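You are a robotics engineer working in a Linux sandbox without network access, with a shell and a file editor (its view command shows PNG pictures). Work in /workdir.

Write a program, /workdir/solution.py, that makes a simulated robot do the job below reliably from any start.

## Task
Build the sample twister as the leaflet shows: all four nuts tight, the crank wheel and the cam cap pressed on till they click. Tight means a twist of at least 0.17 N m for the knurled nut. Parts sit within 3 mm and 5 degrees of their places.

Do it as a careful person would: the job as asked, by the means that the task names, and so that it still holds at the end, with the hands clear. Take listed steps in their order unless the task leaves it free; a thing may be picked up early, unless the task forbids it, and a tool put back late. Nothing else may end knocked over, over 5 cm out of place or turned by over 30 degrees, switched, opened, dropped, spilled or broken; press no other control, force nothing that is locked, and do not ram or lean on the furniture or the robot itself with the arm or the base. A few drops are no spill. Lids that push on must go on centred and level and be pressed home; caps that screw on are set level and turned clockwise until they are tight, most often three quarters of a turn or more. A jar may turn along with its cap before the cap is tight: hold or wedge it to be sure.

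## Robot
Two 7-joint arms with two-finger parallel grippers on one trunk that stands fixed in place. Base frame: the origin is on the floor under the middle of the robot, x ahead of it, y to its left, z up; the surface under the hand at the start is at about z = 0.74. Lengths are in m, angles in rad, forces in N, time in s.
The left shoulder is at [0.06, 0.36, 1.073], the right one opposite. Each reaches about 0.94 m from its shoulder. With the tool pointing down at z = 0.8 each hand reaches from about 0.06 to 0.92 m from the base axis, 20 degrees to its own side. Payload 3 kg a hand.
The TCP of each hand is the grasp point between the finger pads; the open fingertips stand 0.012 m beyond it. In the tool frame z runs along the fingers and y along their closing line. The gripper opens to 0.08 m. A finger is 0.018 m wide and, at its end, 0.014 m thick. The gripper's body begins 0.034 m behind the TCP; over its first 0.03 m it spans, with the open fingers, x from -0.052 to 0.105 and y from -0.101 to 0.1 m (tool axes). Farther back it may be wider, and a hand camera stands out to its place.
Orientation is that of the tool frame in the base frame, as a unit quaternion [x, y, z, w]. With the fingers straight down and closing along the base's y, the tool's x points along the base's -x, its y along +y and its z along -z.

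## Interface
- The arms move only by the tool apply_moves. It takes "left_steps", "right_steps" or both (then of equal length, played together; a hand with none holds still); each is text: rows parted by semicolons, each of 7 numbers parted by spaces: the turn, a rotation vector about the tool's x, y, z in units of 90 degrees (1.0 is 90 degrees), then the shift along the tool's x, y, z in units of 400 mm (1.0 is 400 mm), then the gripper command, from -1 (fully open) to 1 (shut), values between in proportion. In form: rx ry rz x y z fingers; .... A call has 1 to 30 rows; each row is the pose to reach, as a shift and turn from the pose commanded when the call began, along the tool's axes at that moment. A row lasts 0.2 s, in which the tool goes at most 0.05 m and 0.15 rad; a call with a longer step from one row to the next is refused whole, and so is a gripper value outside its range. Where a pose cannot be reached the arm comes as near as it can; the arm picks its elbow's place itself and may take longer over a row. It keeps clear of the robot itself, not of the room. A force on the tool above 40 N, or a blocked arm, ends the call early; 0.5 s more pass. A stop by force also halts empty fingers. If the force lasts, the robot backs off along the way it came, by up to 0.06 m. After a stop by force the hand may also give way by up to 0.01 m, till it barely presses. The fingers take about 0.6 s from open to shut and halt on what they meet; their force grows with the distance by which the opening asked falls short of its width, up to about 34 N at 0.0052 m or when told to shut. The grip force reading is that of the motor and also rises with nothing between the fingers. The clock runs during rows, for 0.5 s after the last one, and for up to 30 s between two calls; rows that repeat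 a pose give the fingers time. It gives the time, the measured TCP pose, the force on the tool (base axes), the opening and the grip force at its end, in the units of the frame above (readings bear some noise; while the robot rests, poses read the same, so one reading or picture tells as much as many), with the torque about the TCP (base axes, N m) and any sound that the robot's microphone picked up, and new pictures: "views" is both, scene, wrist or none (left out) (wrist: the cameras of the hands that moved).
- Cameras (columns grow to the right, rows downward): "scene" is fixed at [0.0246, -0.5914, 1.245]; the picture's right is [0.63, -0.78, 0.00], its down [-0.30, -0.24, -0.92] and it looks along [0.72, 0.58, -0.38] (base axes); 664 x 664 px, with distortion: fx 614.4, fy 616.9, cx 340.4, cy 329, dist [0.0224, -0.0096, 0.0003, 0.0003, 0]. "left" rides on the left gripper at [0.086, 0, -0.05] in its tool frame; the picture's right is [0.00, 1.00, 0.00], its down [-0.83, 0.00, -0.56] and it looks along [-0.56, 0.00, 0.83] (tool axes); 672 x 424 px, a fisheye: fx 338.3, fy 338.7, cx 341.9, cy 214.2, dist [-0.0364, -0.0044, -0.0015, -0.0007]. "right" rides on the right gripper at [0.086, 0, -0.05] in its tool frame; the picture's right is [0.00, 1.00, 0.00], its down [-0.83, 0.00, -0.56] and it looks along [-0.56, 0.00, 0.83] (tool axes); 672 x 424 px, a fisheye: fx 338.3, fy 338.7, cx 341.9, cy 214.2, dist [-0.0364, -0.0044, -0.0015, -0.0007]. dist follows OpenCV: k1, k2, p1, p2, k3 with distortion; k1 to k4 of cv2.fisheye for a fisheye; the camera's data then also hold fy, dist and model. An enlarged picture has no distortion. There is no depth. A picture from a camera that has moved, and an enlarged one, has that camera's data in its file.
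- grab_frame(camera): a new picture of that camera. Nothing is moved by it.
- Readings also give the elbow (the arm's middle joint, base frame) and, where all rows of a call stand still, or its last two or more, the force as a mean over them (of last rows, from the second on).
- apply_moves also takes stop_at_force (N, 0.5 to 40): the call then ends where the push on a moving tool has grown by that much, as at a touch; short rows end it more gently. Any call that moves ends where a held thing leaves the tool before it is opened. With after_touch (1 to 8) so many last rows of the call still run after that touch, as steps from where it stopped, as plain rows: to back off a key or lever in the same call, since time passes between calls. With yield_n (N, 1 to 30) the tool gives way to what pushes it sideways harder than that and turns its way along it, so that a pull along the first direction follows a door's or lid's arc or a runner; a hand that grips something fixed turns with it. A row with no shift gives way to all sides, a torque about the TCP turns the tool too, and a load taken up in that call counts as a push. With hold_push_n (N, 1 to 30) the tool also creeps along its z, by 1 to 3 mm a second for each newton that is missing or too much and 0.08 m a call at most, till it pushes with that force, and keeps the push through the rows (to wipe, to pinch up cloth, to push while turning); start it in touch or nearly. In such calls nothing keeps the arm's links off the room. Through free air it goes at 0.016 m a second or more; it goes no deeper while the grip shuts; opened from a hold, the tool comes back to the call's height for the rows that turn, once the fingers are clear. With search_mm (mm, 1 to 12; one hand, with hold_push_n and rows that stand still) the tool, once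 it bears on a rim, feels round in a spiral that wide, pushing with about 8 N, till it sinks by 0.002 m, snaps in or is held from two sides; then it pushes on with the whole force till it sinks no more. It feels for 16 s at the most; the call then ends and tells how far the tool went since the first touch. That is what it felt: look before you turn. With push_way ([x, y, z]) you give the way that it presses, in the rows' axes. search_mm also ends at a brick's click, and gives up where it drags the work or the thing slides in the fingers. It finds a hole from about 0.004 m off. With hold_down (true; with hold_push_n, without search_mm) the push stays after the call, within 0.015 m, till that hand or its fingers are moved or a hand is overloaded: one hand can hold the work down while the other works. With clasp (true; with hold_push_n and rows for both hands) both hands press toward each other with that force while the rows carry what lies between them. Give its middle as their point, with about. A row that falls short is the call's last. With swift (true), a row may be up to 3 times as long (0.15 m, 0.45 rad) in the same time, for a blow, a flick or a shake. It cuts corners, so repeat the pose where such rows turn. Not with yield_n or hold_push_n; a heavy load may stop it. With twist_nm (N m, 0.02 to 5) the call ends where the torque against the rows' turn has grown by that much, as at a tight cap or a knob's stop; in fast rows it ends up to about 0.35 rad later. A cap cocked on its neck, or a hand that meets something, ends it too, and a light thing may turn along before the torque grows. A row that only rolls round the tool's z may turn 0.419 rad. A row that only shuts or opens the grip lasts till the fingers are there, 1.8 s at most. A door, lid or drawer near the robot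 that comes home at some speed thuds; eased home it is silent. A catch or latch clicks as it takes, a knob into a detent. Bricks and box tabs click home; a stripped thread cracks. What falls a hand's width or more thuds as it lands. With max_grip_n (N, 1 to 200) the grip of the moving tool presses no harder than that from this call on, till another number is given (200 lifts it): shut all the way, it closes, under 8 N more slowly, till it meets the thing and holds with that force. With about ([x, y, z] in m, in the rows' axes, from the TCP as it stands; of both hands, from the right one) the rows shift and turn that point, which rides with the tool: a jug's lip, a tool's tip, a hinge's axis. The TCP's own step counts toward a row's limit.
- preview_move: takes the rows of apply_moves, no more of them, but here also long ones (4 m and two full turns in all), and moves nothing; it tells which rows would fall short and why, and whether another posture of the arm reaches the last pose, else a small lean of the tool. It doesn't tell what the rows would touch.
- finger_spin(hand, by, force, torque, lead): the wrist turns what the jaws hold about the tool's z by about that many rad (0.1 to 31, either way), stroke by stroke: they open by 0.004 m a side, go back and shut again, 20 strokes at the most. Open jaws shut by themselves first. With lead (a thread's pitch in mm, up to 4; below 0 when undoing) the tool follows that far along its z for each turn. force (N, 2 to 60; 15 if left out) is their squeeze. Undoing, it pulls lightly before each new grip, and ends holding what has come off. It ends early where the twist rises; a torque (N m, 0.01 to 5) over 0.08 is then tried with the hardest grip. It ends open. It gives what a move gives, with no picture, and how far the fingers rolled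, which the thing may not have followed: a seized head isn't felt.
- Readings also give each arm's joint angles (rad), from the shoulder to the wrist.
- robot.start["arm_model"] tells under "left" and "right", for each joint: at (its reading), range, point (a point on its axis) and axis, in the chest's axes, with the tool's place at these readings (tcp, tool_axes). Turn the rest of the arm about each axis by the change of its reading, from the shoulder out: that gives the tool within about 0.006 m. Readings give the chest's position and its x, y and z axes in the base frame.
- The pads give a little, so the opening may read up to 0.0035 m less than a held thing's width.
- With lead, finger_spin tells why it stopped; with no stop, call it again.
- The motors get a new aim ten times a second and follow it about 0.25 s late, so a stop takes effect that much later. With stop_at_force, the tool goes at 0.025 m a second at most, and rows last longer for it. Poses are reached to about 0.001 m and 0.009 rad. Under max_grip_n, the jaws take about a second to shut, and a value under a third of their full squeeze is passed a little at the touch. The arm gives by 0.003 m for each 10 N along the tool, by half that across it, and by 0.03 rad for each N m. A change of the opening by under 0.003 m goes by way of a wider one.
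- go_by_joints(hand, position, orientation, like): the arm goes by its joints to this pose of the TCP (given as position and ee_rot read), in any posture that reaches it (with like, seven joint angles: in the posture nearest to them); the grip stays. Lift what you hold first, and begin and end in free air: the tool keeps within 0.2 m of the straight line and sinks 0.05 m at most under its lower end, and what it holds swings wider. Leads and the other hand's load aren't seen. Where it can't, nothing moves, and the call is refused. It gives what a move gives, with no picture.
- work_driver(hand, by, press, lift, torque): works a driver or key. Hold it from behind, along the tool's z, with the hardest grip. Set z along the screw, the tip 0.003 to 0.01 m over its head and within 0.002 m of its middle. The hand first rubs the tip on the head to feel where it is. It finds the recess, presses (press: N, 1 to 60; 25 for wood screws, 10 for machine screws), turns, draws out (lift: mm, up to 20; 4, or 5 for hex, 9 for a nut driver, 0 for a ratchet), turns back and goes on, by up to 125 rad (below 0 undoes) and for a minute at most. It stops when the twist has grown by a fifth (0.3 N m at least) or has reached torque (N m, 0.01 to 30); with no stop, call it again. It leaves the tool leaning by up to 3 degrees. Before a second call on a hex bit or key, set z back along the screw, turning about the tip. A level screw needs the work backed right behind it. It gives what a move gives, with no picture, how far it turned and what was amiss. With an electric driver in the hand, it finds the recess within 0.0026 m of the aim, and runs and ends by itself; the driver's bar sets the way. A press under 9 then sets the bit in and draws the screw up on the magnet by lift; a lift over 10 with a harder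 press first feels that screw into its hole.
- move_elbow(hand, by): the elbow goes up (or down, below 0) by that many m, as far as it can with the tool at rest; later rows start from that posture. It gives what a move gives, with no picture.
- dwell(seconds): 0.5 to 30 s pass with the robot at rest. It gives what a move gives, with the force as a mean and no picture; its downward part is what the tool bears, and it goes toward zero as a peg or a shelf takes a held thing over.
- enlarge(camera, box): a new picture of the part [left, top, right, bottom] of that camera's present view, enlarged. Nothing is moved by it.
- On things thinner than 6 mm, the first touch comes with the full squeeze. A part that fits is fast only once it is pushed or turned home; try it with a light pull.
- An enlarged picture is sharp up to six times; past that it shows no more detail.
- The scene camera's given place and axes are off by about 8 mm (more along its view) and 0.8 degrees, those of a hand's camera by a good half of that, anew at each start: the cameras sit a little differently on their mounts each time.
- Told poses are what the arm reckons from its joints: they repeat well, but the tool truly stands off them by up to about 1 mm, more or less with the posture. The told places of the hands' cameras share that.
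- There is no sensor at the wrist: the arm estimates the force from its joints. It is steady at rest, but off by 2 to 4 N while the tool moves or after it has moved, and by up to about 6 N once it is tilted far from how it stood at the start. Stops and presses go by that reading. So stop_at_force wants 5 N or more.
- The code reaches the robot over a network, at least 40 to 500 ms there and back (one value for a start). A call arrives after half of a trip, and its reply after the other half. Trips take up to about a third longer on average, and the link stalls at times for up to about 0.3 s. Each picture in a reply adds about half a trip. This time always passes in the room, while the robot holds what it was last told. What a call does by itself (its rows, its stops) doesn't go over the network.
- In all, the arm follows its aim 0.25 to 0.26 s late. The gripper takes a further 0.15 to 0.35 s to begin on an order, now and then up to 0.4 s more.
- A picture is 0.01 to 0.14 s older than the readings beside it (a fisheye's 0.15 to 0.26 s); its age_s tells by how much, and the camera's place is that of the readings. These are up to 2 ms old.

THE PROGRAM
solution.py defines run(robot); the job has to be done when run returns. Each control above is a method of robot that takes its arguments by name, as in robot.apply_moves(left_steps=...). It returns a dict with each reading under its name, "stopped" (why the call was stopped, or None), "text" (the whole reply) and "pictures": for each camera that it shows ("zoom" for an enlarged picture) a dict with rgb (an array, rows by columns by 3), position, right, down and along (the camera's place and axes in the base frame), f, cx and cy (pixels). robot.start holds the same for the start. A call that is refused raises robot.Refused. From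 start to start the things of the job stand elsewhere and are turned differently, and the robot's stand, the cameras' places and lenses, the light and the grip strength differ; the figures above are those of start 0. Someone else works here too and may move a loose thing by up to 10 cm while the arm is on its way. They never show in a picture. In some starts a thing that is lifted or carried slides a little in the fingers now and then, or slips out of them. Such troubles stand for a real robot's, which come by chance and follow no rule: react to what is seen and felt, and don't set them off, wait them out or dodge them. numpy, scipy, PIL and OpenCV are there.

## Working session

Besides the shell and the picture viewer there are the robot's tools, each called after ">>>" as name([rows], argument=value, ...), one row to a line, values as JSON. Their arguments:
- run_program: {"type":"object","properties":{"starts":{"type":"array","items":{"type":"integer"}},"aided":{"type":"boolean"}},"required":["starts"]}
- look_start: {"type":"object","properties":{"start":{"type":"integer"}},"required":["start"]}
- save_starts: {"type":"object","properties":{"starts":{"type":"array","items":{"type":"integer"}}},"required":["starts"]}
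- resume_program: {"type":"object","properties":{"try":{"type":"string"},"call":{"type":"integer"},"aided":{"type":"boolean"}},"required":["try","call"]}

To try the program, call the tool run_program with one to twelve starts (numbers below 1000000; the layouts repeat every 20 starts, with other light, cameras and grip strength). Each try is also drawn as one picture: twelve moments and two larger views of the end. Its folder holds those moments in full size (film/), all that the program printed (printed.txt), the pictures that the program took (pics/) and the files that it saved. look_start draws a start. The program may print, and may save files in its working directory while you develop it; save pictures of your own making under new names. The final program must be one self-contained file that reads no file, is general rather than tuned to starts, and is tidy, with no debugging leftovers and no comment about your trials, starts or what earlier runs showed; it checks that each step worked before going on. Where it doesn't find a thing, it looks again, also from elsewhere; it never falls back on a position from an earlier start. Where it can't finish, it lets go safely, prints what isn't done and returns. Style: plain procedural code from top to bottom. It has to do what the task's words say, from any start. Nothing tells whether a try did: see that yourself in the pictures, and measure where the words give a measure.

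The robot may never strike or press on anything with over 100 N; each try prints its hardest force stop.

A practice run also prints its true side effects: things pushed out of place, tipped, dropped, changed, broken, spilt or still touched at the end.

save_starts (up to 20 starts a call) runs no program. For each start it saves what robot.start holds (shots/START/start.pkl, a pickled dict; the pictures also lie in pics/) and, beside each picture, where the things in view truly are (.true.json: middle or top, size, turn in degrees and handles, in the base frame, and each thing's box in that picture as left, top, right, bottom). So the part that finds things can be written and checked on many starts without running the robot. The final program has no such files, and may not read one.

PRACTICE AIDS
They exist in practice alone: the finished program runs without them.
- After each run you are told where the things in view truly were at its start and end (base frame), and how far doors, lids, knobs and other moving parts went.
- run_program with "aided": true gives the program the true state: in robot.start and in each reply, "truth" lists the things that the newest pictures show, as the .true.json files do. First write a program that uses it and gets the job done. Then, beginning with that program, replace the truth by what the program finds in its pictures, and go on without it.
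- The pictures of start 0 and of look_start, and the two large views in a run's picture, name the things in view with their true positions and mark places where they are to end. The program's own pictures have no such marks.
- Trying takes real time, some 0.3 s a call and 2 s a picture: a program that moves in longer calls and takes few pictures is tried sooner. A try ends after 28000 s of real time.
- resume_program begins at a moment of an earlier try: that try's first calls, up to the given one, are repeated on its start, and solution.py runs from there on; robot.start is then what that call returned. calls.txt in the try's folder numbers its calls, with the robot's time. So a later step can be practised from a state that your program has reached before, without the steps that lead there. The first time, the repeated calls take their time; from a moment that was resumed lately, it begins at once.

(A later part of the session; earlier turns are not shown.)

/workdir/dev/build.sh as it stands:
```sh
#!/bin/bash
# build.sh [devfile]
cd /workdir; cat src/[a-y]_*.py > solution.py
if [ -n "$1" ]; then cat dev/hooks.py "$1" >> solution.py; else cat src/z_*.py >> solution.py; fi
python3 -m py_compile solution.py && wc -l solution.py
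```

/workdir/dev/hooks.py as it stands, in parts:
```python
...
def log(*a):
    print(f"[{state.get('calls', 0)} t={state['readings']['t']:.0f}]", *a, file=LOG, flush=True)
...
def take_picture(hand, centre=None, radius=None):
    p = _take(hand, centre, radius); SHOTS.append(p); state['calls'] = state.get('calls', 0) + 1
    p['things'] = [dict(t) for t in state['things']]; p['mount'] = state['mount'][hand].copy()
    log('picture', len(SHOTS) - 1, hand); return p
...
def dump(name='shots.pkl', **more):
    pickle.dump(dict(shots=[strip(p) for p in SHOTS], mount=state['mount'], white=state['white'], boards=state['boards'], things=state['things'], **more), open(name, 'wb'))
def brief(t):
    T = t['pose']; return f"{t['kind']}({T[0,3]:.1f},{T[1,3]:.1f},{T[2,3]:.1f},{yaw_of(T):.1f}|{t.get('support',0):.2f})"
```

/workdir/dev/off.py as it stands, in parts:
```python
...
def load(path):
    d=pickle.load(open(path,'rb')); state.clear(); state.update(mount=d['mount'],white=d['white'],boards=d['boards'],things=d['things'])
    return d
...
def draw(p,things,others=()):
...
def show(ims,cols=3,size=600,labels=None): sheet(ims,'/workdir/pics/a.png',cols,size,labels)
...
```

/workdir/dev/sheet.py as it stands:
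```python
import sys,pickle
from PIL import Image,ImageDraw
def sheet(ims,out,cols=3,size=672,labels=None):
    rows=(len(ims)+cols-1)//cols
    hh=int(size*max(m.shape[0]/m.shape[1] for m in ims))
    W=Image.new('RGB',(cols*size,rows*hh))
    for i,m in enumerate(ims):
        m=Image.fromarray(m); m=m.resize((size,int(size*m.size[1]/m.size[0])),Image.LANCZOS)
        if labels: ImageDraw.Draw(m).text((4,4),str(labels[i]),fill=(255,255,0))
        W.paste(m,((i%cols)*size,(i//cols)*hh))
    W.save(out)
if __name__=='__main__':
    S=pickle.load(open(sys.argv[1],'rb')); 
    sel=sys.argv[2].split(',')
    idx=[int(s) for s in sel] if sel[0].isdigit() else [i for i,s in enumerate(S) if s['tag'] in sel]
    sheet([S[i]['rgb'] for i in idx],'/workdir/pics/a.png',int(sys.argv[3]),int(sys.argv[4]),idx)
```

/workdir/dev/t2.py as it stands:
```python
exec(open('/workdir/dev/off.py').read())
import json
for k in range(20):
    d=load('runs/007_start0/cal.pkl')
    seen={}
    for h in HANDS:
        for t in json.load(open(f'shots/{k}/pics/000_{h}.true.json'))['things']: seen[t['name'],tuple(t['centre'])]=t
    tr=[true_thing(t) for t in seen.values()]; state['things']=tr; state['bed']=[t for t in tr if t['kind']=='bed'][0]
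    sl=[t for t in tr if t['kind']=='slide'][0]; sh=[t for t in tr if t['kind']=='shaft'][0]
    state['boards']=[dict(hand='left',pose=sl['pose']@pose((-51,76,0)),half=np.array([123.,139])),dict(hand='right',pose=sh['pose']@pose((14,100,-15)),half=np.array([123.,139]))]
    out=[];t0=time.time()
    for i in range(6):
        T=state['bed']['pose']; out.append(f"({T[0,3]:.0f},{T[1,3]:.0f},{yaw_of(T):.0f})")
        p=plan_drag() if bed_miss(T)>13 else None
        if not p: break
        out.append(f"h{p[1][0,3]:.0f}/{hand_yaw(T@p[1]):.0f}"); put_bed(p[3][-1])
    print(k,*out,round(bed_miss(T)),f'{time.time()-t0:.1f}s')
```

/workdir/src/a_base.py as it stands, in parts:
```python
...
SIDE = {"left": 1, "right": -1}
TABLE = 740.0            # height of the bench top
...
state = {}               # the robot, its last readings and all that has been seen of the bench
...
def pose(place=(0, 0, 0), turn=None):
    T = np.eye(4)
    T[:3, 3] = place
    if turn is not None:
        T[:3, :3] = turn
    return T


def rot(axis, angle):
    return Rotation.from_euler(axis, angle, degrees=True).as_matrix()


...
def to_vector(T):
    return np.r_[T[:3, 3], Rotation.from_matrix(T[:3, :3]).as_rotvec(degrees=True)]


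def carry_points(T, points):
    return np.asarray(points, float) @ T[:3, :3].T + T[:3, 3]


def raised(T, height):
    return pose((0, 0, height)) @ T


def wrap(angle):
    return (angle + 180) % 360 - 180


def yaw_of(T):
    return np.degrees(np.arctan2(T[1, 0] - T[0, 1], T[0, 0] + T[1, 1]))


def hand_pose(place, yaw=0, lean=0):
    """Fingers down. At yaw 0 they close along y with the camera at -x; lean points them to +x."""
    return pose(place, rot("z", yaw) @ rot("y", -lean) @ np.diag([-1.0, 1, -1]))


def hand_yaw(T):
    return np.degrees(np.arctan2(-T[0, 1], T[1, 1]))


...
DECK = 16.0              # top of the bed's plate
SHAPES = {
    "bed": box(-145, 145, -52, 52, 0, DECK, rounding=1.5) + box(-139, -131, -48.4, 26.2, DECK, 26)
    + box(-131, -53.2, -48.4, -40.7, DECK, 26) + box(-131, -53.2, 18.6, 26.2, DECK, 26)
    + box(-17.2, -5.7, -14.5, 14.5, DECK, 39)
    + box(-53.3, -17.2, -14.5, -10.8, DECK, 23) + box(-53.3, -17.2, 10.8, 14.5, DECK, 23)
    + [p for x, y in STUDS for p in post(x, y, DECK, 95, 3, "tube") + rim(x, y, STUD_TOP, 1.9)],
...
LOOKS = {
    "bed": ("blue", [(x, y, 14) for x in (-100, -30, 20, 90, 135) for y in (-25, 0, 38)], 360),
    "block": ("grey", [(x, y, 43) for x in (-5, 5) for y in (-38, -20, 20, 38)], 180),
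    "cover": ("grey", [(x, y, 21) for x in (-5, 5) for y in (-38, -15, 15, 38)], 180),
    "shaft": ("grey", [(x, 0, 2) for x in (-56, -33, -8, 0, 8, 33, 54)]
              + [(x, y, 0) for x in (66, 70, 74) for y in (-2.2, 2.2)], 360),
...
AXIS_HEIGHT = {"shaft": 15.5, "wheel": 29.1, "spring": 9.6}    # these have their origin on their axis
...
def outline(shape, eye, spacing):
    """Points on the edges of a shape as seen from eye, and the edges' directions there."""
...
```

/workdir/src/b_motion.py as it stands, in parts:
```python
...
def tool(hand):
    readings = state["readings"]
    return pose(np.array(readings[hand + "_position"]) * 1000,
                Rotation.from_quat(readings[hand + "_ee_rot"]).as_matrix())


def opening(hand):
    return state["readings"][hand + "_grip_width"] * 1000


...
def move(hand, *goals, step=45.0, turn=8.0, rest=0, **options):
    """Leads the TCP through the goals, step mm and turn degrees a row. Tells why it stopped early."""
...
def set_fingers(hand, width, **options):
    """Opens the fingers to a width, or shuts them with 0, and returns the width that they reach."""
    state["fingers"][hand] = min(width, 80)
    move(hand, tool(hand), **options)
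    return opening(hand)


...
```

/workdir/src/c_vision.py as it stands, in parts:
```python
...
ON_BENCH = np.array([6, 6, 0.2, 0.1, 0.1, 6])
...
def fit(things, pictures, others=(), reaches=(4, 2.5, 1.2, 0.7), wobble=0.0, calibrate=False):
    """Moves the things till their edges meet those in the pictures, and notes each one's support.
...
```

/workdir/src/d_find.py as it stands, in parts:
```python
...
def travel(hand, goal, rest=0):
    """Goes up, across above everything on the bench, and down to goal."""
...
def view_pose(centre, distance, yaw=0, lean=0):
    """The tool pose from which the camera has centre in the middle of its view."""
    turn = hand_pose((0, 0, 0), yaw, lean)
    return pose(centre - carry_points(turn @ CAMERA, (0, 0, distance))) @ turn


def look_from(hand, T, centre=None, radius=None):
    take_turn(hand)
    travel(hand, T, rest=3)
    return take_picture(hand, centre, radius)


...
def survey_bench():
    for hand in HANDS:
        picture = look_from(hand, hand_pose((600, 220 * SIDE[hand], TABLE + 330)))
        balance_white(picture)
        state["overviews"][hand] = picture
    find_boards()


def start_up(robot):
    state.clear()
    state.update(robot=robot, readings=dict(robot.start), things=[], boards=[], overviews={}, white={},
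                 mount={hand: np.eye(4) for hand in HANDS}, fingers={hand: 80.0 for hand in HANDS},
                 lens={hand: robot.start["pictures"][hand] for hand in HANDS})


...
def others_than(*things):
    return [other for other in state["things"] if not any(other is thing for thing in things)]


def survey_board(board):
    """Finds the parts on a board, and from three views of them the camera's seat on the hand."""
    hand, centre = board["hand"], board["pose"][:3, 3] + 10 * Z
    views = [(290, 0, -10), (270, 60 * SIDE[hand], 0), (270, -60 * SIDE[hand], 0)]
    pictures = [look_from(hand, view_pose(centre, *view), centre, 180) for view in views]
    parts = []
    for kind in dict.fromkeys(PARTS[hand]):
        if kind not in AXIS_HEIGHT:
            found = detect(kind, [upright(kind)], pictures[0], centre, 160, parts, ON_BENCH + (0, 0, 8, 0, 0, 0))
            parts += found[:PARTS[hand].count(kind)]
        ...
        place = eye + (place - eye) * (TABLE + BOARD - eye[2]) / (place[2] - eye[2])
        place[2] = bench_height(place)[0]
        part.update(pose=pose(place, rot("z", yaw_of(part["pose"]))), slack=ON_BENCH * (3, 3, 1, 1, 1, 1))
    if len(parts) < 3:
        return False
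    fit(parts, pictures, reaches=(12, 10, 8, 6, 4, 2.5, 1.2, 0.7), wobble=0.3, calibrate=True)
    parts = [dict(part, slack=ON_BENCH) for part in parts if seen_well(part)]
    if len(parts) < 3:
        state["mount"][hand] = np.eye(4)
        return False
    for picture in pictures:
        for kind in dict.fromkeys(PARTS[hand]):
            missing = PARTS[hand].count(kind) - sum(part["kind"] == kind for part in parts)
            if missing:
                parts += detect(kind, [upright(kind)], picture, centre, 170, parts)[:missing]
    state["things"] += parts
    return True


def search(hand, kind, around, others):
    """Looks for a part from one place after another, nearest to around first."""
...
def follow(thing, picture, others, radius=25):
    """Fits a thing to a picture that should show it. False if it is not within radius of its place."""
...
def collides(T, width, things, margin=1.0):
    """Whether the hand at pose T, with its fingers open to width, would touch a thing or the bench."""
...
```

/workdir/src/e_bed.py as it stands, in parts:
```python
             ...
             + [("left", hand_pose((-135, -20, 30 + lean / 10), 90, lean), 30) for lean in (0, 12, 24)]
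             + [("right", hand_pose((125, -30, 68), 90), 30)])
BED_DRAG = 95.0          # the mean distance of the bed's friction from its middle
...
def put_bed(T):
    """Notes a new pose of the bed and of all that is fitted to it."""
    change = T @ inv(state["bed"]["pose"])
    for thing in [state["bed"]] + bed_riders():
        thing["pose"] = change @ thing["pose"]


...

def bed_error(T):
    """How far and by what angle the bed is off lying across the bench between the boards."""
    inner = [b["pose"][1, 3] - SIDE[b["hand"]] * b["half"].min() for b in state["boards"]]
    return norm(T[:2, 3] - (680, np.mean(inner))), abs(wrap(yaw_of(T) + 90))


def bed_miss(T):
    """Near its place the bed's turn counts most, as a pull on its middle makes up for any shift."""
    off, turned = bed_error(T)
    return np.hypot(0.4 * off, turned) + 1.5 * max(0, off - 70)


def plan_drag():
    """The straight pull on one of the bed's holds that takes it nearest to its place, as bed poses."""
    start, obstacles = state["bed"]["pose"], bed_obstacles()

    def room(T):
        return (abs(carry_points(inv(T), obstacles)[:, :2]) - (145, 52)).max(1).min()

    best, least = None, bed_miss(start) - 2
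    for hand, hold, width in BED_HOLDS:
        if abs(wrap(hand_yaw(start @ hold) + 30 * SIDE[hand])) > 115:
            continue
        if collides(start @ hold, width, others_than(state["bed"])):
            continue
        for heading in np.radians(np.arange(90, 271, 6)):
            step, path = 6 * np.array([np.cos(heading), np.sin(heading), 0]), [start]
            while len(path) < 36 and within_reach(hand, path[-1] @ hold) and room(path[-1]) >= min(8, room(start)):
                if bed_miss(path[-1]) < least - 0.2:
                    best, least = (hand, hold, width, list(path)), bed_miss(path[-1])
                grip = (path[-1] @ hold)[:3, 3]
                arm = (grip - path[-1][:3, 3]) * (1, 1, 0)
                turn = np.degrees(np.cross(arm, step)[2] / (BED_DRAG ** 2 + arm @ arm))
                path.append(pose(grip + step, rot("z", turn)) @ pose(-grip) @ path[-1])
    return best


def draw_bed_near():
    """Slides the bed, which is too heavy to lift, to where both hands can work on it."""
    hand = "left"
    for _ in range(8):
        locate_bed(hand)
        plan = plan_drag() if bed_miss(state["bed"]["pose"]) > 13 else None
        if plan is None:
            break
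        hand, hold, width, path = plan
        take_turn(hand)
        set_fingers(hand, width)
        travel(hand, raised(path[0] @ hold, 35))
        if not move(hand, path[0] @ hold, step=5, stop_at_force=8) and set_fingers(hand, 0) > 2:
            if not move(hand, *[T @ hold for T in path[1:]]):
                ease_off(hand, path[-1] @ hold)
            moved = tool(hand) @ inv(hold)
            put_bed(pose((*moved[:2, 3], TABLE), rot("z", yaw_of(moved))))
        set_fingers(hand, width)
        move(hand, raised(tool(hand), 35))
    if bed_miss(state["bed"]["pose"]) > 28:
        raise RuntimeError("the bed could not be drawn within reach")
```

```bash
cd /workdir && cat > src/f_handle.py <<'E'
# ---------------------------------------------------------------- picking up and carrying

# How each part is gripped: the TCP in the part's frame, the hand's yaws there with the best one
# first, the width between the pads, and the fingers' opening on their way to it and from it.
GRIPS = {
    "block": ((0, 0, 34), (90, 270), 20, 34),
    "cover": ((0, 0, 24), (90, 270), 20, 34),
    "shaft": ((0, 0, 5), (0, 180), 14, 30),
    "nut": ((0, 0, 14.5), (90,), 24.4, 38),
    "wheel": ((6.2, 0, 5), (180,), 58, 74),
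    "slide": ((0, 0, 34), (0, 180), 58, 74),
    "spring": ((0, 0, 7), (0,), 19.2, 32),
    "jaw": ((0, -2.8, 18.5), (90, 270), 50, 64),
    "lever": ((0, 0, 16), (90, 270), 30, 44),
    "cap": ((0, 0, 16), (90,), 18, 32),
}
CLOSE_UP = np.array([6, 6, 0.7, 0.15, 0.15, 6])
IN_FINGERS = np.array([3, 0.4, 3, 0.4, 4, 0.6])      # in the tool's axes


def reach_of(kind):
    """The radius of a ball round a part's origin that holds all of it."""
    return norm(outline(SHAPES[kind], 1e4 * Z, 5)[0], axis=1).max()


def choose_grip(hand, part):
    """The tool pose for picking a part up, and the part's pose in the tool frame then."""
    place, yaws, _, width = GRIPS[part["kind"]]
    choices = []
    for rank, yaw in enumerate(yaws):
        for twin in range(0, 360, LOOKS[part["kind"]][2] or 15):
            grip = hand_pose(place, yaw)
            T = part["pose"] @ pose(turn=rot("z", twin)) @ grip
            choices.append((max(abs(wrap(hand_yaw(T) + 15 * SIDE[hand])), 20) + 100 * rank, T, inv(grip)))
    for _, T, held in sorted(choices, key=lambda choice: choice[0]):
        if not collides(T, width, others_than(part)):
            return T, held
    return None, None


def pick_up(hand, part):
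    """Looks at a part from close by, grips it and lifts it. False if it is not in the hand then."""
    kind = part["kind"]
    _, _, thickness, width = GRIPS[kind]
    T, _ = choose_grip(hand, part)
    set_fingers(hand, width)
    picture = look_from(hand, raised(T, 60), part["pose"][:3, 3], reach_of(kind) + 25)
    part["slack"] = CLOSE_UP
    if not follow(part, picture, others_than(part)):
        return False
    T, held = choose_grip(hand, part)
    log('close', brief(part))
    move(hand, raised(T, 30), rest=1)
    if move(hand, T, step=5, stop_at_force=8) or abs(set_fingers(hand, 0) - thickness + 1) > 3.5:
        set_fingers(hand, width)
        move(hand, raised(tool(hand), 40))
        return False
    part["held"] = held
    move(hand, raised(tool(hand), 20), step=10)
    return True


def holding(hand, part):
    return abs(opening(hand) - GRIPS[part["kind"]][2] + 1) < 4


def sight(hand, part, base, seat, hover):
    """Brings a part above its seat on base and measures both in one picture."""
    travel(hand, raised(base["pose"] @ seat, hover) @ inv(part["held"]), rest=3)
    part["pose"] = tool(hand) @ part["held"]
    centre = part["pose"][:3, 3] - hover / 3 * Z
    picture = take_picture(hand, centre, 90)
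    to_part = abs(part["held"][:3, :3].T)
    part["slack"] = np.r_[to_part @ IN_FINGERS[:3], to_part @ IN_FINGERS[3:]]
    trial = dict(base, slack=CLOSE_UP)
    fit([part, trial], [picture], others_than(part, base))
    log('sight', brief(part), brief(trial), 'slid', to_vector(inv(tool(hand)) @ part["pose"] @ inv(part["held"])), 'base', to_vector(inv(base["pose"]) @ trial["pose"]))
    part["held"] = inv(tool(hand)) @ part["pose"]
    put_bed(trial["pose"] @ inv(base["pose"]) @ state["bed"]["pose"])
    return True


def push_along(hand, way, distance, limit=7):
    """Goes slowly along a way, giving in to the side, till it is there or sticks. Tells what is left."""
    start = tool(hand)[:3, 3]
    left = distance
    for _ in range(6):
        stopped = move(hand, pose(way * left) @ tool(hand), step=2, stop_at_force=limit)
        before, left = left, distance - (tool(hand)[:3, 3] - start) @ way
        if not stopped or before - left < 0.7 or left < 0.5:
            break
    return left


def lower(hand, part, goal, entry, gap):
    """Lowers a part, which meets its seat entry mm above goal, till it is gap mm above goal."""
    T = goal @ inv(part["held"])
    move(hand, raised(T, entry + 12), step=20)
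    move(hand, raised(T, entry + 4), step=4, rest=1)
    log('off aim', to_vector(inv(raised(T, entry + 4)) @ tool(hand)))
    left = push_along(hand, -Z, tool(hand)[2, 3] - T[2, 3] - gap)
    log('left', left, 'off aim', to_vector(inv(raised(T, gap)) @ tool(hand)))
    return left < 1.5


def let_go(hand, part, rise=60):
    set_fingers(hand, GRIPS[part["kind"]][3])
    move(hand, raised(tool(hand), rise), step=20, rest=3)


def check_seat(hand, part, base, seat):
    """Whether a part that has just been let go is seen on its seat."""
    part.update(pose=base["pose"] @ seat, slack=np.array([2, 2, 3, 2, 2, 3.0]))
    picture = take_picture(hand, part["pose"][:3, 3], 90)
    trial = dict(base, slack=CLOSE_UP)
    fit([part, trial], [picture], others_than(part, base))
    log('check', brief(part), brief(trial), to_vector(inv(trial["pose"] @ seat) @ part["pose"]))
    part["pose"] = base["pose"] @ inv(trial["pose"]) @ part["pose"]
    part["fitted"] = True
    return True


E
cat > dev/exp.py <<'E'
def save(name):
    keep = {k: v for k, v in state.items() if k not in ('robot', 'readings', 'overviews')}
    pickle.dump(keep, open(f'state_{name}.pkl', 'wb')); print(name, state['calls'], end='; ')
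def restore(path):
    state.update(pickle.load(open('/workdir/runs/' + path, 'rb')))
def loose(kind):
    return sorted([t for t in state['things'] if t['kind'] == kind and not t.get('fitted')], key=lambda t: t['pose'][0, 3] - t['pose'][1, 3])[0]
def simple(hand, kind, base, place, entry, gap, hover):
    log('=====', kind)
    part = loose(kind); seat = pose(place)
    assert pick_up(hand, part)
    sight(hand, part, base, seat, hover)
    assert lower(hand, part, base['pose'] @ seat, entry, gap)
    let_go(hand, part)
    check_seat(hand, part, base, seat)
    return part
def run(robot):
    start_up(robot)
    try:
        survey_bench()
        for b in state['boards']:
            log(survey_board(b), to_vector(state['mount'][b['hand']]))
        log(*[brief(t) for t in state['things']])
        bed = state['bed'] = search('left', 'bed', np.array([830, 40, TABLE]), state['things'])
        state['things'].append(state['bed'])
        draw_bed_near()
        log(brief(state['bed']))
        save('bed')
        for x in (60, 125):
            simple('right', 'block', bed, (x, 0, DECK), 80, 8, 108)
        save('blocks')
        simple('right', 'shaft', bed, (92.5, 0, 60), 15.5, 0.5, 45)
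        save('shaft')
        for x in (60, 125):
            simple('right', 'cover', bed, (x, 0, 60), 36, 4.5, 62)
        save('covers')
    except Exception:
        print(traceback.format_exc())
    dump()
E
dev/build.sh dev/exp.py
```

```text
1164 solution.py
```

>>> run_program(starts=[0])

```text
start 0: the program ran to its end; ended at 107 s after 49 calls; force stops 0; side effects: none; picture: runs/009_start0/film.png
truly, at the start (base frame, m): twister bed middle [0.826, 0.053, 0.788], turned -104.0 degrees; bearing block middle [0.721, -0.187, 0.771], turned -90.0 degrees; bearing cover middle [0.828, -0.187, 0.76], turned -90.0 degrees; bearing block middle [0.721, -0.242, 0.771], turned -90.0 degrees; bearing cover middle [0.828, -0.242, 0.76], turned -90.0 degrees; twister shaft middle [0.631, -0.262, 0.764], turned 0.0 degrees; tailstock slide middle [0.656, 0.31, 0.781], turned -90.0 degrees; tailstock spring middle [0.647, 0.435, 0.759], turned 180.0 degrees; brass jaw middle [0.746, 0.31, 0.757], turned -90.0 degrees; cam lever middle [0.781, 0.425, 0.756], turned -90.0 degrees; knurled nut middle [0.846, -0.307, 0.757], turned -90.0 degrees; knurled nut middle [0.794, -0.307, 0.757], turned -90.0 degrees; knurled nut middle [0.846, -0.367, 0.757], turned -90.0 degrees; knurled nut middle [0.731, -0.307, 0.757], turned -90.0 degrees; red crank wheel middle [0.749, -0.385, 0.778], turned 180.0 degrees; black cam cap middle [0.821, 0.31, 0.757], turned -90.0 degrees
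truly, at the end (base frame, m): twister bed middle [0.683, 0.042, 0.788], turned -86.0 degrees; bearing block middle [0.721, -0.187, 0.771], turned -90.0 degrees; bearing cover middle [0.828, -0.187, 0.76], turned -90.0 degrees; bearing block middle [0.721, -0.242, 0.771], turned -90.0 degrees; bearing cover middle [0.828, -0.242, 0.76], turned -90.0 degrees; twister shaft middle [0.631, -0.262, 0.764], turned 0.0 degrees; tailstock slide middle [0.656, 0.31, 0.781], turned -90.0 degrees; tailstock spring middle [0.647, 0.435, 0.759], turned 180.0 degrees; brass jaw middle [0.746, 0.31, 0.757], turned -90.0 degrees; cam lever middle [0.781, 0.425, 0.756], turned -90.0 degrees; knurled nut middle [0.846, -0.307, 0.757], turned -90.0 degrees; knurled nut middle [0.794, -0.307, 0.757], turned -90.0 degrees; knurled nut middle [0.846, -0.367, 0.757], turned -90.0 degrees; knurled nut middle [0.731, -0.307, 0.757], turned -90.0 degrees; red crank wheel middle [0.749, -0.385, 0.778], turned 180.0 degrees; black cam cap middle [0.821, 0.31, 0.757], turned -90.0 degrees
bed 46; Traceback (most recent call last):
  File "solution.py", line 1155, in run
    simple('right', 'block', bed, (x, 0, DECK), 80, 8, 108)
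    ~~~~~~^^^^^^^^^^^^^^^^^^^^^^^^^^^^^^^^^^^^^^^^^^^^^^^^^
  File "solution.py", line 1136, in simple
    assert pick_up(hand, part)
           ~~~~~~~^^^^^^^^^^^^
  File "solution.py", line 1021, in pick_up
    move(hand, raised(T, 30), rest=1)
               ~~~~~~^^^^^^^
  File "solution.py", line 44, in raised
    return pose((0, 0, height)) @ T
           ~~~~~~~~~~~~~~~~~~~~~^~~
ValueError: matmul: Input operand 1 does not have enough dimensions (has 0, gufunc core with signature (n?,k),(k,m?)->(n?,m?) requires 1)
```

```bash
cd /workdir && tail -22 runs/009_start0/log.txt | cut -c1-200; tail -3 runs/009_start0/calls.txt | cut -c1-200; cat > dev/t.py <<'E'
exec(open('/workdir/dev/off.py').read())
d=load('runs/009_start0/shots.pkl')
for t in state['things']: print(t['kind'],t['pose'][:3,3],yaw_of(t['pose']),t['support'])
p=d['shots'][-1]
show([draw(p,state['things'])],1,800)
E
python3 dev/t.py
```

```text
[31 t=70]      l [654.9 112.9 774.6] yaw=-67.0 F=[5.3, -0.4, -0.3] M=[0.13, 0.35, 0.07] w=7.9 gf=34.1   
[32 t=72]      l [654.9 112.9 774.5] yaw=-67.0 F=[0.8, 0.4, 0.1] M=[0.1, 0.24, -0.08] w=30.0 gf=0.0   
[33 t=73]      l [653.7 113.7 809.2] yaw=-67.0 F=[0.5, 0.7, -0.9] M=[-0.13, 0.16, -0.01] w=30.0 gf=0.1   
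[34 t=76]      l [683.5  69.7 951.8] yaw=0.2 F=[1.0, 0.5, -0.2] M=[-0.03, -0.04, -0.11] w=30.0 gf=0.1   
[35 t=76] picture 10 left
[36 t=82]      l [ 561.2  330.6 1059.8] yaw=-0.0 F=[0.2, -0.4, -0.2] M=[0.14, -0.2, 0.07] w=30.0 gf=0.0   
[37 t=83]      r [ 559.8 -330.8 1060. ] yaw=0.1 F=[0.4, 0.7, 2.1] M=[-0.19, 0.17, -0.03] w=30.2 gf=0.0   
[38 t=86]      r [742.  -60.3 842.5] yaw=22.7 F=[-1.1, 0.4, 2.9] M=[-0.11, -0.24, -0.02] w=30.2 gf=0.0   
[39 t=88]      r [743.5 -61.7 807.1] yaw=23.1 F=[-0.5, -0.1, 4.8] M=[-0.02, -0.06, 0.02] w=30.2 gf=0.1 {'stop_at_force': 8}  
[40 t=90]      r [743.5 -60.9 807.5] yaw=23.2 F=[-0.9, 1.5, 4.7] M=[0.23, 0.04, -0.03] w=6.0 gf=33.6   
[41 t=94]      r [659.4 -84.7 807.7] yaw=-1.0 F=[8.5, 15.6, 2.8] M=[-0.28, -0.11, 0.1] w=6.0 gf=34.1   
[42 t=95]      r [659.4 -84.7 807.7] yaw=-1.0 F=[-2.2, 4.2, 3.4] M=[-0.12, -0.05, 0.02] w=6.0 gf=33.7   
[43 t=97]      r [659.4 -84.7 807.7] yaw=-1.1 F=[0.2, 1.6, 3.0] M=[-0.26, -0.05, 0.01] w=30.0 gf=0.0   
[44 t=98]      r [659.3 -85.9 841.9] yaw=-1.1 F=[-1.5, -0.7, 2.3] M=[-0.02, -0.04, -0.05] w=30.0 gf=0.0   
[45 t=100]      r [652.9  40.1 952.2] yaw=0.2 F=[0.3, -0.3, 2.5] M=[-0.03, 0.01, 0.03] w=30.0 gf=0.0   
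[46 t=100] picture 11 right
[46 t=100] bed(683.0,41.9,740.6,-86.6|0.65)
[46 t=100] ===== block
[47 t=104]      r [652.8  40.1 952.2] yaw=0.2 F=[-0.5, -0.3, 2.7] M=[0.01, -0.06, 0.06] w=33.8 gf=0.0   
[48 t=107]      r [ 722.2 -186.2  843.2] yaw=-0.5 F=[0.0, -0.1, 2.7] M=[-0.05, -0.04, -0.15] w=33.8 gf=0.0   
[49 t=107] picture 12 right
[49 t=107] close block(720.1,-185.7,750.1,89.3|0.87)
47 103.9 s apply_moves
48 106.6 s apply_moves
49 106.9 s enlarge
slide [654.38 309.55 749.19] -89.78484731639573 0.7030543419622242
lever [805.18 425.51 748.98] -89.8054228805271 0.72548127337323
jaw [745.08 309.7  748.78] 89.90879216322608 0.7137038383991697
cap [820.43 309.85 749.03] -5.7210174083691636e-08 0.8172067263280268
spring [645.4  435.43 758.6 ] 91.1472777859847 0.4951207017560619
block [ 720.14 -185.67  750.08] 89.29637141278792 0.8698371750153664
block [ 721.18 -241.65  749.19] 89.35912166336469 0.8242779058598478
cover [ 829.48 -187.61  748.63] 89.1854195942041 0.7009920523493429
cover [ 828.85 -242.91  748.68] 89.32454674008781 0.7848577657620063
nut [ 845.69 -368.99  749.06] 1.3717026155029687e-07 0.8501900883422379
nut [ 730.5  -307.2   749.14] 7.824192457603338e-08 0.7929890852038443
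nut [ 846.39 -308.6   749.11] 1.013911950981606e-06 0.8311626567772593
nut [ 794.07 -307.94  749.11] -1.1557697513813465e-07 0.812922840644238
shaft [ 630.05 -268.26  764.61] -91.11507465088518 0.41053591684173973
wheel [ 748.04 -364.17  778.09] -90.56900555134087 0.7470367500940592
bed [682.99  41.89 740.58] -86.63781307345779 0.6466479866238802
```

View /workdir/pics/a.png

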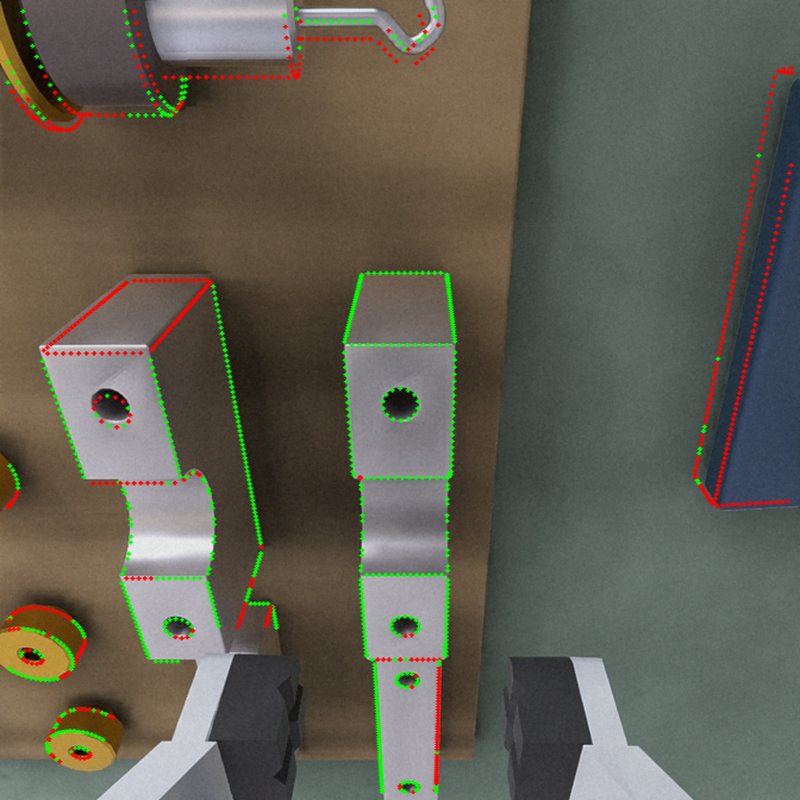

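```bash
cd /workdir && python3 - <<'E'
s=open('src/e_bed.py').read()
old=s[s.index('def bed_error'):s.index('def plan_drag')]
new='''def bed_miss(T):
    """How badly the bed lies: it belongs across the bench between the boards, with its tall studs
    near the front, where they are out of the way of the hand that fetches the blocks."""
    inner = [b["pose"][1, 3] - SIDE[b["hand"]] * b["half"].min() for b in state["boards"]]
    off = T[:2, 3] - (650, np.mean(inner) + 5)
    studs_off = carry_points(T, (125, 0, 0))[0] - 642
    return norm([0.3 * studs_off, 0.3 * norm(off), wrap(yaw_of(T) + 92)]) + 1.5 * max(0, norm(off) - 60)


'''
s=s.replace(old,new).replace('> 13 else None','> 9 else None')
open('src/e_bed.py','w').write(s)
E
sed -i 's/bed_miss(T)>13/bed_miss(T)>9/' dev/t2.py; python3 dev/t2.py
cat > dev/t.py <<'E'
exec(open('/workdir/dev/off.py').read())
d=load('runs/009_start0/shots.pkl'); S=d['shots']
print([ (i,p['hand']) for i,p in enumerate(S)])
parts=[t for t in state['things'] if t['kind'] in ('block','cover','nut','wheel')]
for t in parts: t['slack']=ON_BENCH; t['pose'][2,3]=749+AXIS_HEIGHT.get(t['kind'],0)
R=[p for p in S[2:8] if p['hand']=='right']
print(to_vector(state['mount']['right']),[p['shift'] for p in R])
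fit(parts,R+[S[12]],reaches=(4,2.5,1.2,.7,.7),wobble=0.3,calibrate=True)
print(to_vector(state['mount']['right']),[p['shift'] for p in R+[S[12]]])
for t in parts: print(t['kind'],t['pose'][:3,3],yaw_of(t['pose']),t['support'])
E
python3 dev/t.py
```

```text
0 (826,53,-104) h-66/-104 (669,74,-58) h125/32 (632,45,-88) 7 1.1s
1 (879,26,-69) h-135/21 (737,75,-29) h-66/-29 (634,95,-39) h125/51 (605,25,-76) 21 2.7s
2 (844,57,-91) h-66/-91 (685,45,-46) h125/44 (632,31,-86) 8 1.1s
3 (844,41,-102) h125/-12 (710,10,-147) h-135/-57 (644,44,-93) 3 0.8s
4 (844,67,-94) h-66/-94 (681,72,-50) h125/40 (634,40,-88) 6 1.0s
5 (827,38,-101) h-66/-101 (671,42,-54) h125/36 (629,38,-86) 9 1.1s
6 (866,38,-96) h-135/-6 (773,55,-43) h-66/-43 (612,74,-41) h125/49 (592,24,-70) 28 2.4s
7 (863,33,-95) h-135/-5 (769,51,-42) h-66/-42 (614,69,-41) h125/49 (593,20,-70) 28 2.6s
8 (851,35,-103) h125/-13 (716,4,-148) h-135/-58 (647,40,-92) 1 0.8s
9 (830,39,-89) h-66/-89 (658,60,-51) h125/39 (626,15,-81) h125/9 (624,43,-85) 11 2.4s
10 (850,29,-77) h-66/-77 (665,62,-49) h125/41 (622,36,-85) 11 1.8s
11 (833,66,-102) h-66/-102 (678,70,-54) h125/36 (636,52,-88) 6 1.1s
12 (818,41,-79) h-66/-79 (637,59,-47) h125/43 (601,29,-79) 21 1.8s
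13 (841,31,-95) h-66/-95 (679,36,-51) h125/39 (634,20,-86) 9 1.3s
14 (837,61,-81) h-66/-81 (657,79,-47) h125/43 (622,32,-81) 14 2.0s
15 (846,22,-61) h-66/-61 (669,73,-52) h125/38 (642,-0,-82) h125/8 (639,41,-89) 5 1.6s
16 (857,26,-102) h125/-12 (723,-5,-147) h-135/-57 (676,61,-96) h-12/-96 (651,46,-94) 2 1.1s
17 (818,69,-101) h-66/-101 (668,73,-55) h125/35 (629,45,-86) 8 1.2s
18 (816,41,-104) h-66/-104 (664,61,-59) h125/31 (630,34,-87) 8 1.2s
19 (812,67,-100) h-66/-100 (671,71,-56) h125/34 (633,42,-88) 7 1.2s
[(0, 'left'), (1, 'right'), (2, 'left'), (3, 'left'), (4, 'left'), (5, 'right'), (6, 'right'), (7, 'right'), (8, 'left'), (9, 'left'), (10, 'left'), (11, 'right'), (12, 'right')]
[  4.23   4.37 -10.14  -0.24  -0.76   0.27] [array([-0.,  0.,  0.]), array([ 0.03, -0.08, -0.13]), array([0.06, 0.01, 0.09])]
[ 2.64  4.21 -9.96 -0.26 -0.43 -0.25] [array([-0.28, -0.06,  0.28]), array([-0.06, -0.01,  0.14]), array([-0.06, -0.02,  0.18]), array([ 0.41,  0.08, -0.54])]
block [ 720.75 -186.29  749.06] 89.93746929593416 0.8689324443147273
block [ 720.65 -241.78  749.19] 89.97977932315733 0.8489060259429614
cover [ 828.43 -186.51  748.66] 89.80404875168819 0.6953874588459488
cover [ 828.36 -241.84  748.71] 89.95923398239779 0.7743559935729732
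nut [ 846.47 -367.73  749.13] 1.312502810288439e-07 0.8418798552779043
nut [ 730.66 -307.22  749.16] 3.770691361375102e-08 0.8004699166918626
nut [ 846.58 -307.36  749.14] 1.3574301962621645e-07 0.8292111855888907
nut [ 794.23 -307.26  749.15] -1.9102857431376308e-07 0.8263215876873067
wheel [ 748.97 -364.08  777.88] -90.32292188864037 0.77138443573749
```

```bash
cd /workdir && python3 - <<'E'
s=open('src/e_bed.py').read()
old=s[s.index('def bed_miss'):s.index('def plan_drag')]
new='''def bed_miss(T):
    """How far the bed's ends are from their places. It belongs across the bench between the boards,
    with its tall studs near the front, out of the way of the hand that fetches the blocks."""
    middle = np.mean([b["pose"][1, 3] - SIDE[b["hand"]] * b["half"].min() for b in state["boards"]])
    off = carry_points(T, [(-95, 0, 0), (95, 0, 0)])[:, :2] - [(665, middle + 100), (643, middle - 90)]
    return np.hypot(np.maximum(off[:, 0], -1.5 * off[:, 0]), 0.5 * off[:, 1]).sum()


'''
s=s.replace(old,new).replace('> 9 else None','> 22 else None').replace('bed_miss(start) - 2','bed_miss(start) - 4').replace('> 28:','> 90:')
open('src/e_bed.py','w').write(s)
s=open('src/d_find.py').read()
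s=s.replace('''"""Finds the parts on a board, and from three views of them the camera's seat on the hand."""''','''"""Finds the parts on a board, and from five views of them the camera's seat on the hand."""''')
s=s.replace('''        state["mount"][hand] = np.eye(4)
        return False
    for picture in pictures:
''','''        state["mount"][hand] = np.eye(4)
        return False
    middle = np.mean([part["pose"][:3, 3] for part in parts], 0) * (0, 1, 1) + (min(centre[0], 740), 0, 10)
    near = [look_from(hand, view_pose(middle, 175, yaw), middle, 110) for yaw in (-90 * SIDE[hand], 0)]
    fit(parts, pictures + near, wobble=0.3, calibrate=True)
    for picture in pictures:
''')
open('src/d_find.py','w').write(s)
E
sed -i 's/bed_miss(T)>9/bed_miss(T)>22/' dev/t2.py; python3 dev/t2.py
```

```text
0 (826,53,-104) h-66/-104 (710,56,-63) h125/27 (660,48,-100) 15 1.1s
1 (879,26,-69) h-135/21 (743,87,-34) 189 1.0s
2 (844,57,-91) h-66/-91 (722,49,-52) h125/38 (657,32,-99) 10 0.9s
3 (844,41,-102) h125/-12 (715,-3,-143) h-135/-53 (663,52,-93) h125/-3 (655,41,-96) 2 1.2s
4 (844,67,-94) h-66/-94 (714,72,-56) h125/34 (658,41,-97) 9 1.0s
5 (827,38,-101) h-66/-101 (708,42,-61) h125/29 (659,37,-98) 10 0.9s
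6 (866,38,-96) h-135/-6 (773,55,-43) h-66/-43 (732,62,-44) 164 1.3s
7 (863,33,-95) h-135/-5 (769,51,-42) h-66/-42 (734,60,-44) 163 1.3s
8 (851,35,-103) h125/-13 (716,-10,-144) h-135/-54 (669,62,-94) h125/-4 (656,39,-98) 5 1.3s
9 (830,39,-89) h-66/-89 (713,56,-59) h125/31 (658,37,-99) 10 1.0s
10 (850,29,-77) h-66/-77 (716,56,-54) h125/36 (657,40,-98) 9 1.1s
11 (833,66,-102) h-66/-102 (710,69,-60) h125/30 (658,50,-99) 9 1.0s
12 (818,41,-79) h-66/-79 (716,54,-57) h125/33 (660,22,-98) h-12/-98 (654,39,-97) 3 1.4s
13 (841,31,-95) h-66/-95 (717,36,-57) h125/33 (660,33,-99) 12 1.0s
14 (837,61,-81) h-66/-81 (723,65,-53) h125/37 (658,48,-100) 11 1.0s
15 (846,22,-61) h-66/-61 (712,73,-56) h125/34 (664,-0,-93) h-66/-93 (655,33,-98) 5 1.6s
16 (857,26,-102) h125/-12 (723,-5,-147) h-135/-57 (673,69,-93) h125/-3 (657,41,-98) 7 1.0s
17 (818,69,-101) h-66/-101 (710,59,-60) h125/30 (658,40,-99) 10 1.2s
18 (816,41,-104) h-66/-104 (701,57,-66) h125/24 (658,38,-98) 8 1.1s
19 (812,67,-100) h125/-10 (708,17,-134) h-135/-44 (658,38,-93) 16 1.2s
```

```bash
cd /workdir && python3 - <<'E'
s=open('src/e_bed.py').read()
s=s.replace('''[("right", hand_pose((125, -30, 68), 90), 30)])''','''[("right", hand_pose((125, -30, 70), 90, lean), 30) for lean in (0, 12, 24)])''').replace("least - 0.2","least - 1")
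open('src/e_bed.py','w').write(s)
E
python3 dev/t2.py; dev/build.sh dev/exp.py
```

```text
0 (826,53,-104) h-66/-104 (706,70,-65) h125/25 (658,36,-99) 12 1.5s
1 (879,26,-69) h-135/21 (743,87,-34) h125/56 (689,-1,-87) h-66/-87 (666,40,-90) h125/0 (657,39,-97) 5 2.5s
2 (844,57,-91) h125/-1 (718,-2,-136) h-66/-136 (649,39,-103) h-66/-103 (646,36,-102) 25 2.8s
3 (844,41,-102) h125/-12 (715,-3,-143) h-135/-53 (665,49,-94) h125/-4 (657,40,-98) 6 2.1s
4 (844,67,-94) h125/-4 (714,7,-137) h-135/-47 (662,46,-92) 17 1.6s
5 (827,38,-101) h-66/-101 (708,42,-61) h125/29 (659,37,-98) 10 1.2s
6 (866,38,-96) h125/-6 (742,9,-144) h-66/-144 (649,43,-100) 19 1.1s
7 (863,33,-95) h125/-5 (735,-12,-141) h-66/-141 (651,36,-102) 22 1.1s
8 (851,35,-103) h125/-13 (721,4,-147) h-135/-57 (657,37,-95) 10 1.3s
9 (830,39,-89) h-66/-89 (713,56,-59) h125/31 (658,37,-99) 10 1.4s
10 (850,29,-77) h-66/-77 (716,56,-54) h125/36 (657,40,-98) 9 1.4s
11 (833,66,-102) h-66/-102 (710,69,-60) h125/30 (658,50,-99) 9 1.4s
12 (818,41,-79) h125/11 (714,8,-131) h-66/-131 (649,37,-101) 22 1.8s
13 (841,31,-95) h-66/-95 (717,36,-57) h125/33 (660,33,-99) 12 1.3s
14 (837,61,-81) h-66/-81 (720,76,-55) h125/35 (666,14,-96) h-66/-96 (655,42,-97) 4 2.0s
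15 (846,22,-61) h-66/-61 (717,71,-56) h125/34 (666,11,-95) h-66/-95 (655,38,-97) 2 2.2s
16 (857,26,-102) h125/-12 (723,-5,-147) h-135/-57 (675,65,-95) h-12/-95 (659,47,-94) 11 1.6s
17 (818,69,-101) h-66/-101 (710,59,-60) h125/30 (658,40,-99) 10 1.5s
18 (816,41,-104) h-66/-104 (701,57,-66) h125/24 (658,38,-98) 8 1.4s
19 (812,67,-100) h-66/-100 (708,70,-64) h125/26 (660,50,-99) 14 1.5s
1163 solution.py
```

>>> run_program(starts=[0])

```text
start 0: the program ran to its end; ended at 147 s after 68 calls; force stops 0; side effects: tw block is still touched; picture: runs/010_start0/film.png
truly, at the start (base frame, m): twister bed middle [0.826, 0.053, 0.788], turned -104.0 degrees; bearing block middle [0.721, -0.187, 0.771], turned -90.0 degrees; bearing cover middle [0.828, -0.187, 0.76], turned -90.0 degrees; bearing block middle [0.721, -0.242, 0.771], turned -90.0 degrees; bearing cover middle [0.828, -0.242, 0.76], turned -90.0 degrees; twister shaft middle [0.631, -0.262, 0.764], turned 0.0 degrees; tailstock slide middle [0.656, 0.31, 0.781], turned -90.0 degrees; tailstock spring middle [0.647, 0.435, 0.759], turned 180.0 degrees; brass jaw middle [0.746, 0.31, 0.757], turned -90.0 degrees; cam lever middle [0.781, 0.425, 0.756], turned -90.0 degrees; knurled nut middle [0.846, -0.307, 0.757], turned -90.0 degrees; knurled nut middle [0.794, -0.307, 0.757], turned -90.0 degrees; knurled nut middle [0.846, -0.367, 0.757], turned -90.0 degrees; knurled nut middle [0.731, -0.307, 0.757], turned -90.0 degrees; red crank wheel middle [0.749, -0.385, 0.778], turned 180.0 degrees; black cam cap middle [0.821, 0.31, 0.757], turned -90.0 degrees
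truly, at the end (base frame, m): twister bed middle [0.651, 0.052, 0.788], turned -91.0 degrees; bearing block middle [0.65, -0.008, 0.787], turned -91.0 degrees; bearing cover middle [0.828, -0.187, 0.76], turned -90.0 degrees; bearing block middle [0.721, -0.242, 0.771], turned -90.0 degrees; bearing cover middle [0.828, -0.242, 0.76], turned -90.0 degrees; twister shaft middle [0.631, -0.262, 0.764], turned 0.0 degrees; tailstock slide middle [0.656, 0.31, 0.781], turned -90.0 degrees; tailstock spring middle [0.647, 0.435, 0.759], turned 180.0 degrees; brass jaw middle [0.746, 0.31, 0.757], turned -90.0 degrees; cam lever middle [0.781, 0.425, 0.756], turned -90.0 degrees; knurled nut middle [0.846, -0.307, 0.757], turned -90.0 degrees; knurled nut middle [0.794, -0.307, 0.757], turned -90.0 degrees; knurled nut middle [0.846, -0.367, 0.757], turned -90.0 degrees; knurled nut middle [0.731, -0.307, 0.757], turned -90.0 degrees; red crank wheel middle [0.749, -0.385, 0.778], turned 180.0 degrees; black cam cap middle [0.821, 0.31, 0.757], turned -90.0 degrees
bed 54; Traceback (most recent call last):
  File "solution.py", line 1154, in run
    simple('right', 'block', bed, (x, 0, DECK), 80, 8, 108)
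    ~~~~~~^^^^^^^^^^^^^^^^^^^^^^^^^^^^^^^^^^^^^^^^^^^^^^^^^
  File "solution.py", line 1137, in simple
    assert lower(hand, part, base['pose'] @ seat, entry, gap)
           ~~~~~^^^^^^^^^^^^^^^^^^^^^^^^^^^^^^^^^^^^^^^^^^^^^
AssertionError
```

```bash
cd /workdir && tail -24 runs/010_start0/log.txt | cut -c1-220; cat > dev/v.py <<'E'
exec(open('/workdir/dev/off.py').read())
# v.py run idx idx ... : draws the things as they stood after each picture's fit
d=load(f'runs/{sys.argv[1]}/shots.pkl'); S=d['shots']; ims=[]
raw='raw' in sys.argv
for i in [int(a) for a in sys.argv[2:] if a!='raw']:
    p=S[i]; i%=len(S); state['mount'][p['hand']]=p['mount'] if i>12 or len(S)<12 else d['mount'][p['hand']]
    ims.append(p['rgb'] if raw else draw(p,p.get('after') or (S[i+1]['things'] if i+1<len(S) else d['things'])))
show(ims,min(3,len(ims)),672)
E
python3 dev/v.py 010_start0 -1
```

```text
[51 t=112]      r [612.9 -71.1 809.3] yaw=-11.4 F=[0.4, 0.0, 2.5] M=[0.0, 0.05, -0.02] w=29.8 gf=0.0   
[52 t=113]      r [613.  -71.2 843.7] yaw=-11.4 F=[-0.1, 0.1, 0.7] M=[-0.18, -0.08, 0.06] w=29.8 gf=0.0   
[53 t=116]      r [628.4  44.8 952.3] yaw=0.1 F=[-1.4, -1.1, 1.8] M=[0.04, -0.16, 0.18] w=29.8 gf=0.0   
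[54 t=116] picture 15 right
[54 t=116] bed(650.4,52.3,740.3,-91.2|0.66)
[54 t=116] ===== block
[55 t=120]      r [628.4  44.8 952.3] yaw=0.1 F=[-1.4, -1.1, 2.1] M=[0.02, -0.23, 0.07] w=33.8 gf=0.1   
[56 t=123]      r [ 721.3 -186.2  843.6] yaw=-0.3 F=[-1.1, -0.7, 3.0] M=[0.01, -0.16, 0.02] w=33.8 gf=0.0   
[57 t=123] picture 16 right
[57 t=123] close block(720.3,-186.5,749.5,89.8|0.86)
[58 t=124]      r [ 721.1 -186.7  813.5] yaw=0.2 F=[-0.1, 0.4, 2.1] M=[-0.02, 0.09, -0.05] w=33.8 gf=0.0   
[59 t=127]      r [ 720.  -186.3  783.7] yaw=-0.3 F=[0.5, 0.9, 3.5] M=[-0.21, 0.05, 0.05] w=33.8 gf=0.0 {'stop_at_force': 8}  
[60 t=128]      r [ 720.1 -186.3  783.8] yaw=-0.3 F=[0.5, 1.2, 3.1] M=[-0.16, 0.07, 0.02] w=19.7 gf=34.3   
[61 t=130]      r [ 719.7 -186.5  803.5] yaw=-0.3 F=[0.3, 0.6, -0.8] M=[-0.24, -0.01, -0.03] w=19.7 gf=33.8   
[62 t=133]      r [649.   -7.6 898.1] yaw=-1.0 F=[0.0, -0.7, -1.0] M=[-0.04, -0.07, -0.02] w=19.7 gf=33.7   
[63 t=133] picture 17 right
[63 t=133] sight block(649.2,-7.4,864.4,-91.0|0.92) bed(650.4,52.9,740.7,-91.3|0.72) slid [-0.34  0.39 -0.31  0.37  0.19 -0.01] base [-0.64 -0.03  0.4   0.14  0.09 -0.11]
[64 t=134]      r [649.3  -7.4 882.3] yaw=-1.5 F=[-0.9, -0.9, 0.0] M=[-0.01, -0.12, -0.03] w=19.7 gf=33.8   
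[65 t=136]      r [647.8  -7.5 873.7] yaw=-1.5 F=[-0.7, -0.7, -0.7] M=[0.02, -0.05, -0.09] w=19.7 gf=33.9   
[65 t=136] off aim [ 0.71  0.03  0.47  0.19 -0.08  0.15]
[66 t=142]      r [648.6  -7.8 820.3] yaw=-1.5 F=[1.7, -0.2, -0.7] M=[0.04, -0.1, -0.06] w=19.7 gf=34.0 {'stop_at_force': 7}  stopped in row 30 (right hand): the force on the tool changed by as mu
[67 t=145]      r [648.5  -8.  811.8] yaw=-1.5 F=[1.4, 1.3, -0.4] M=[-0.18, 0.2, 0.05] w=19.7 gf=34.0 {'stop_at_force': 7}  stopped in row 7 (right hand): the force on the tool changed by as muc
[68 t=147]      r [648.8  -7.7 800.1] yaw=-1.5 F=[3.8, 0.1, 1.6] M=[-0.21, 0.07, 0.04] w=19.7 gf=33.8 {'stop_at_force': 7}  
[68 t=147] left 1.9229850789840839 off aim [-0.31 -0.12 -1.92  0.07 -0.08  0.15]
```

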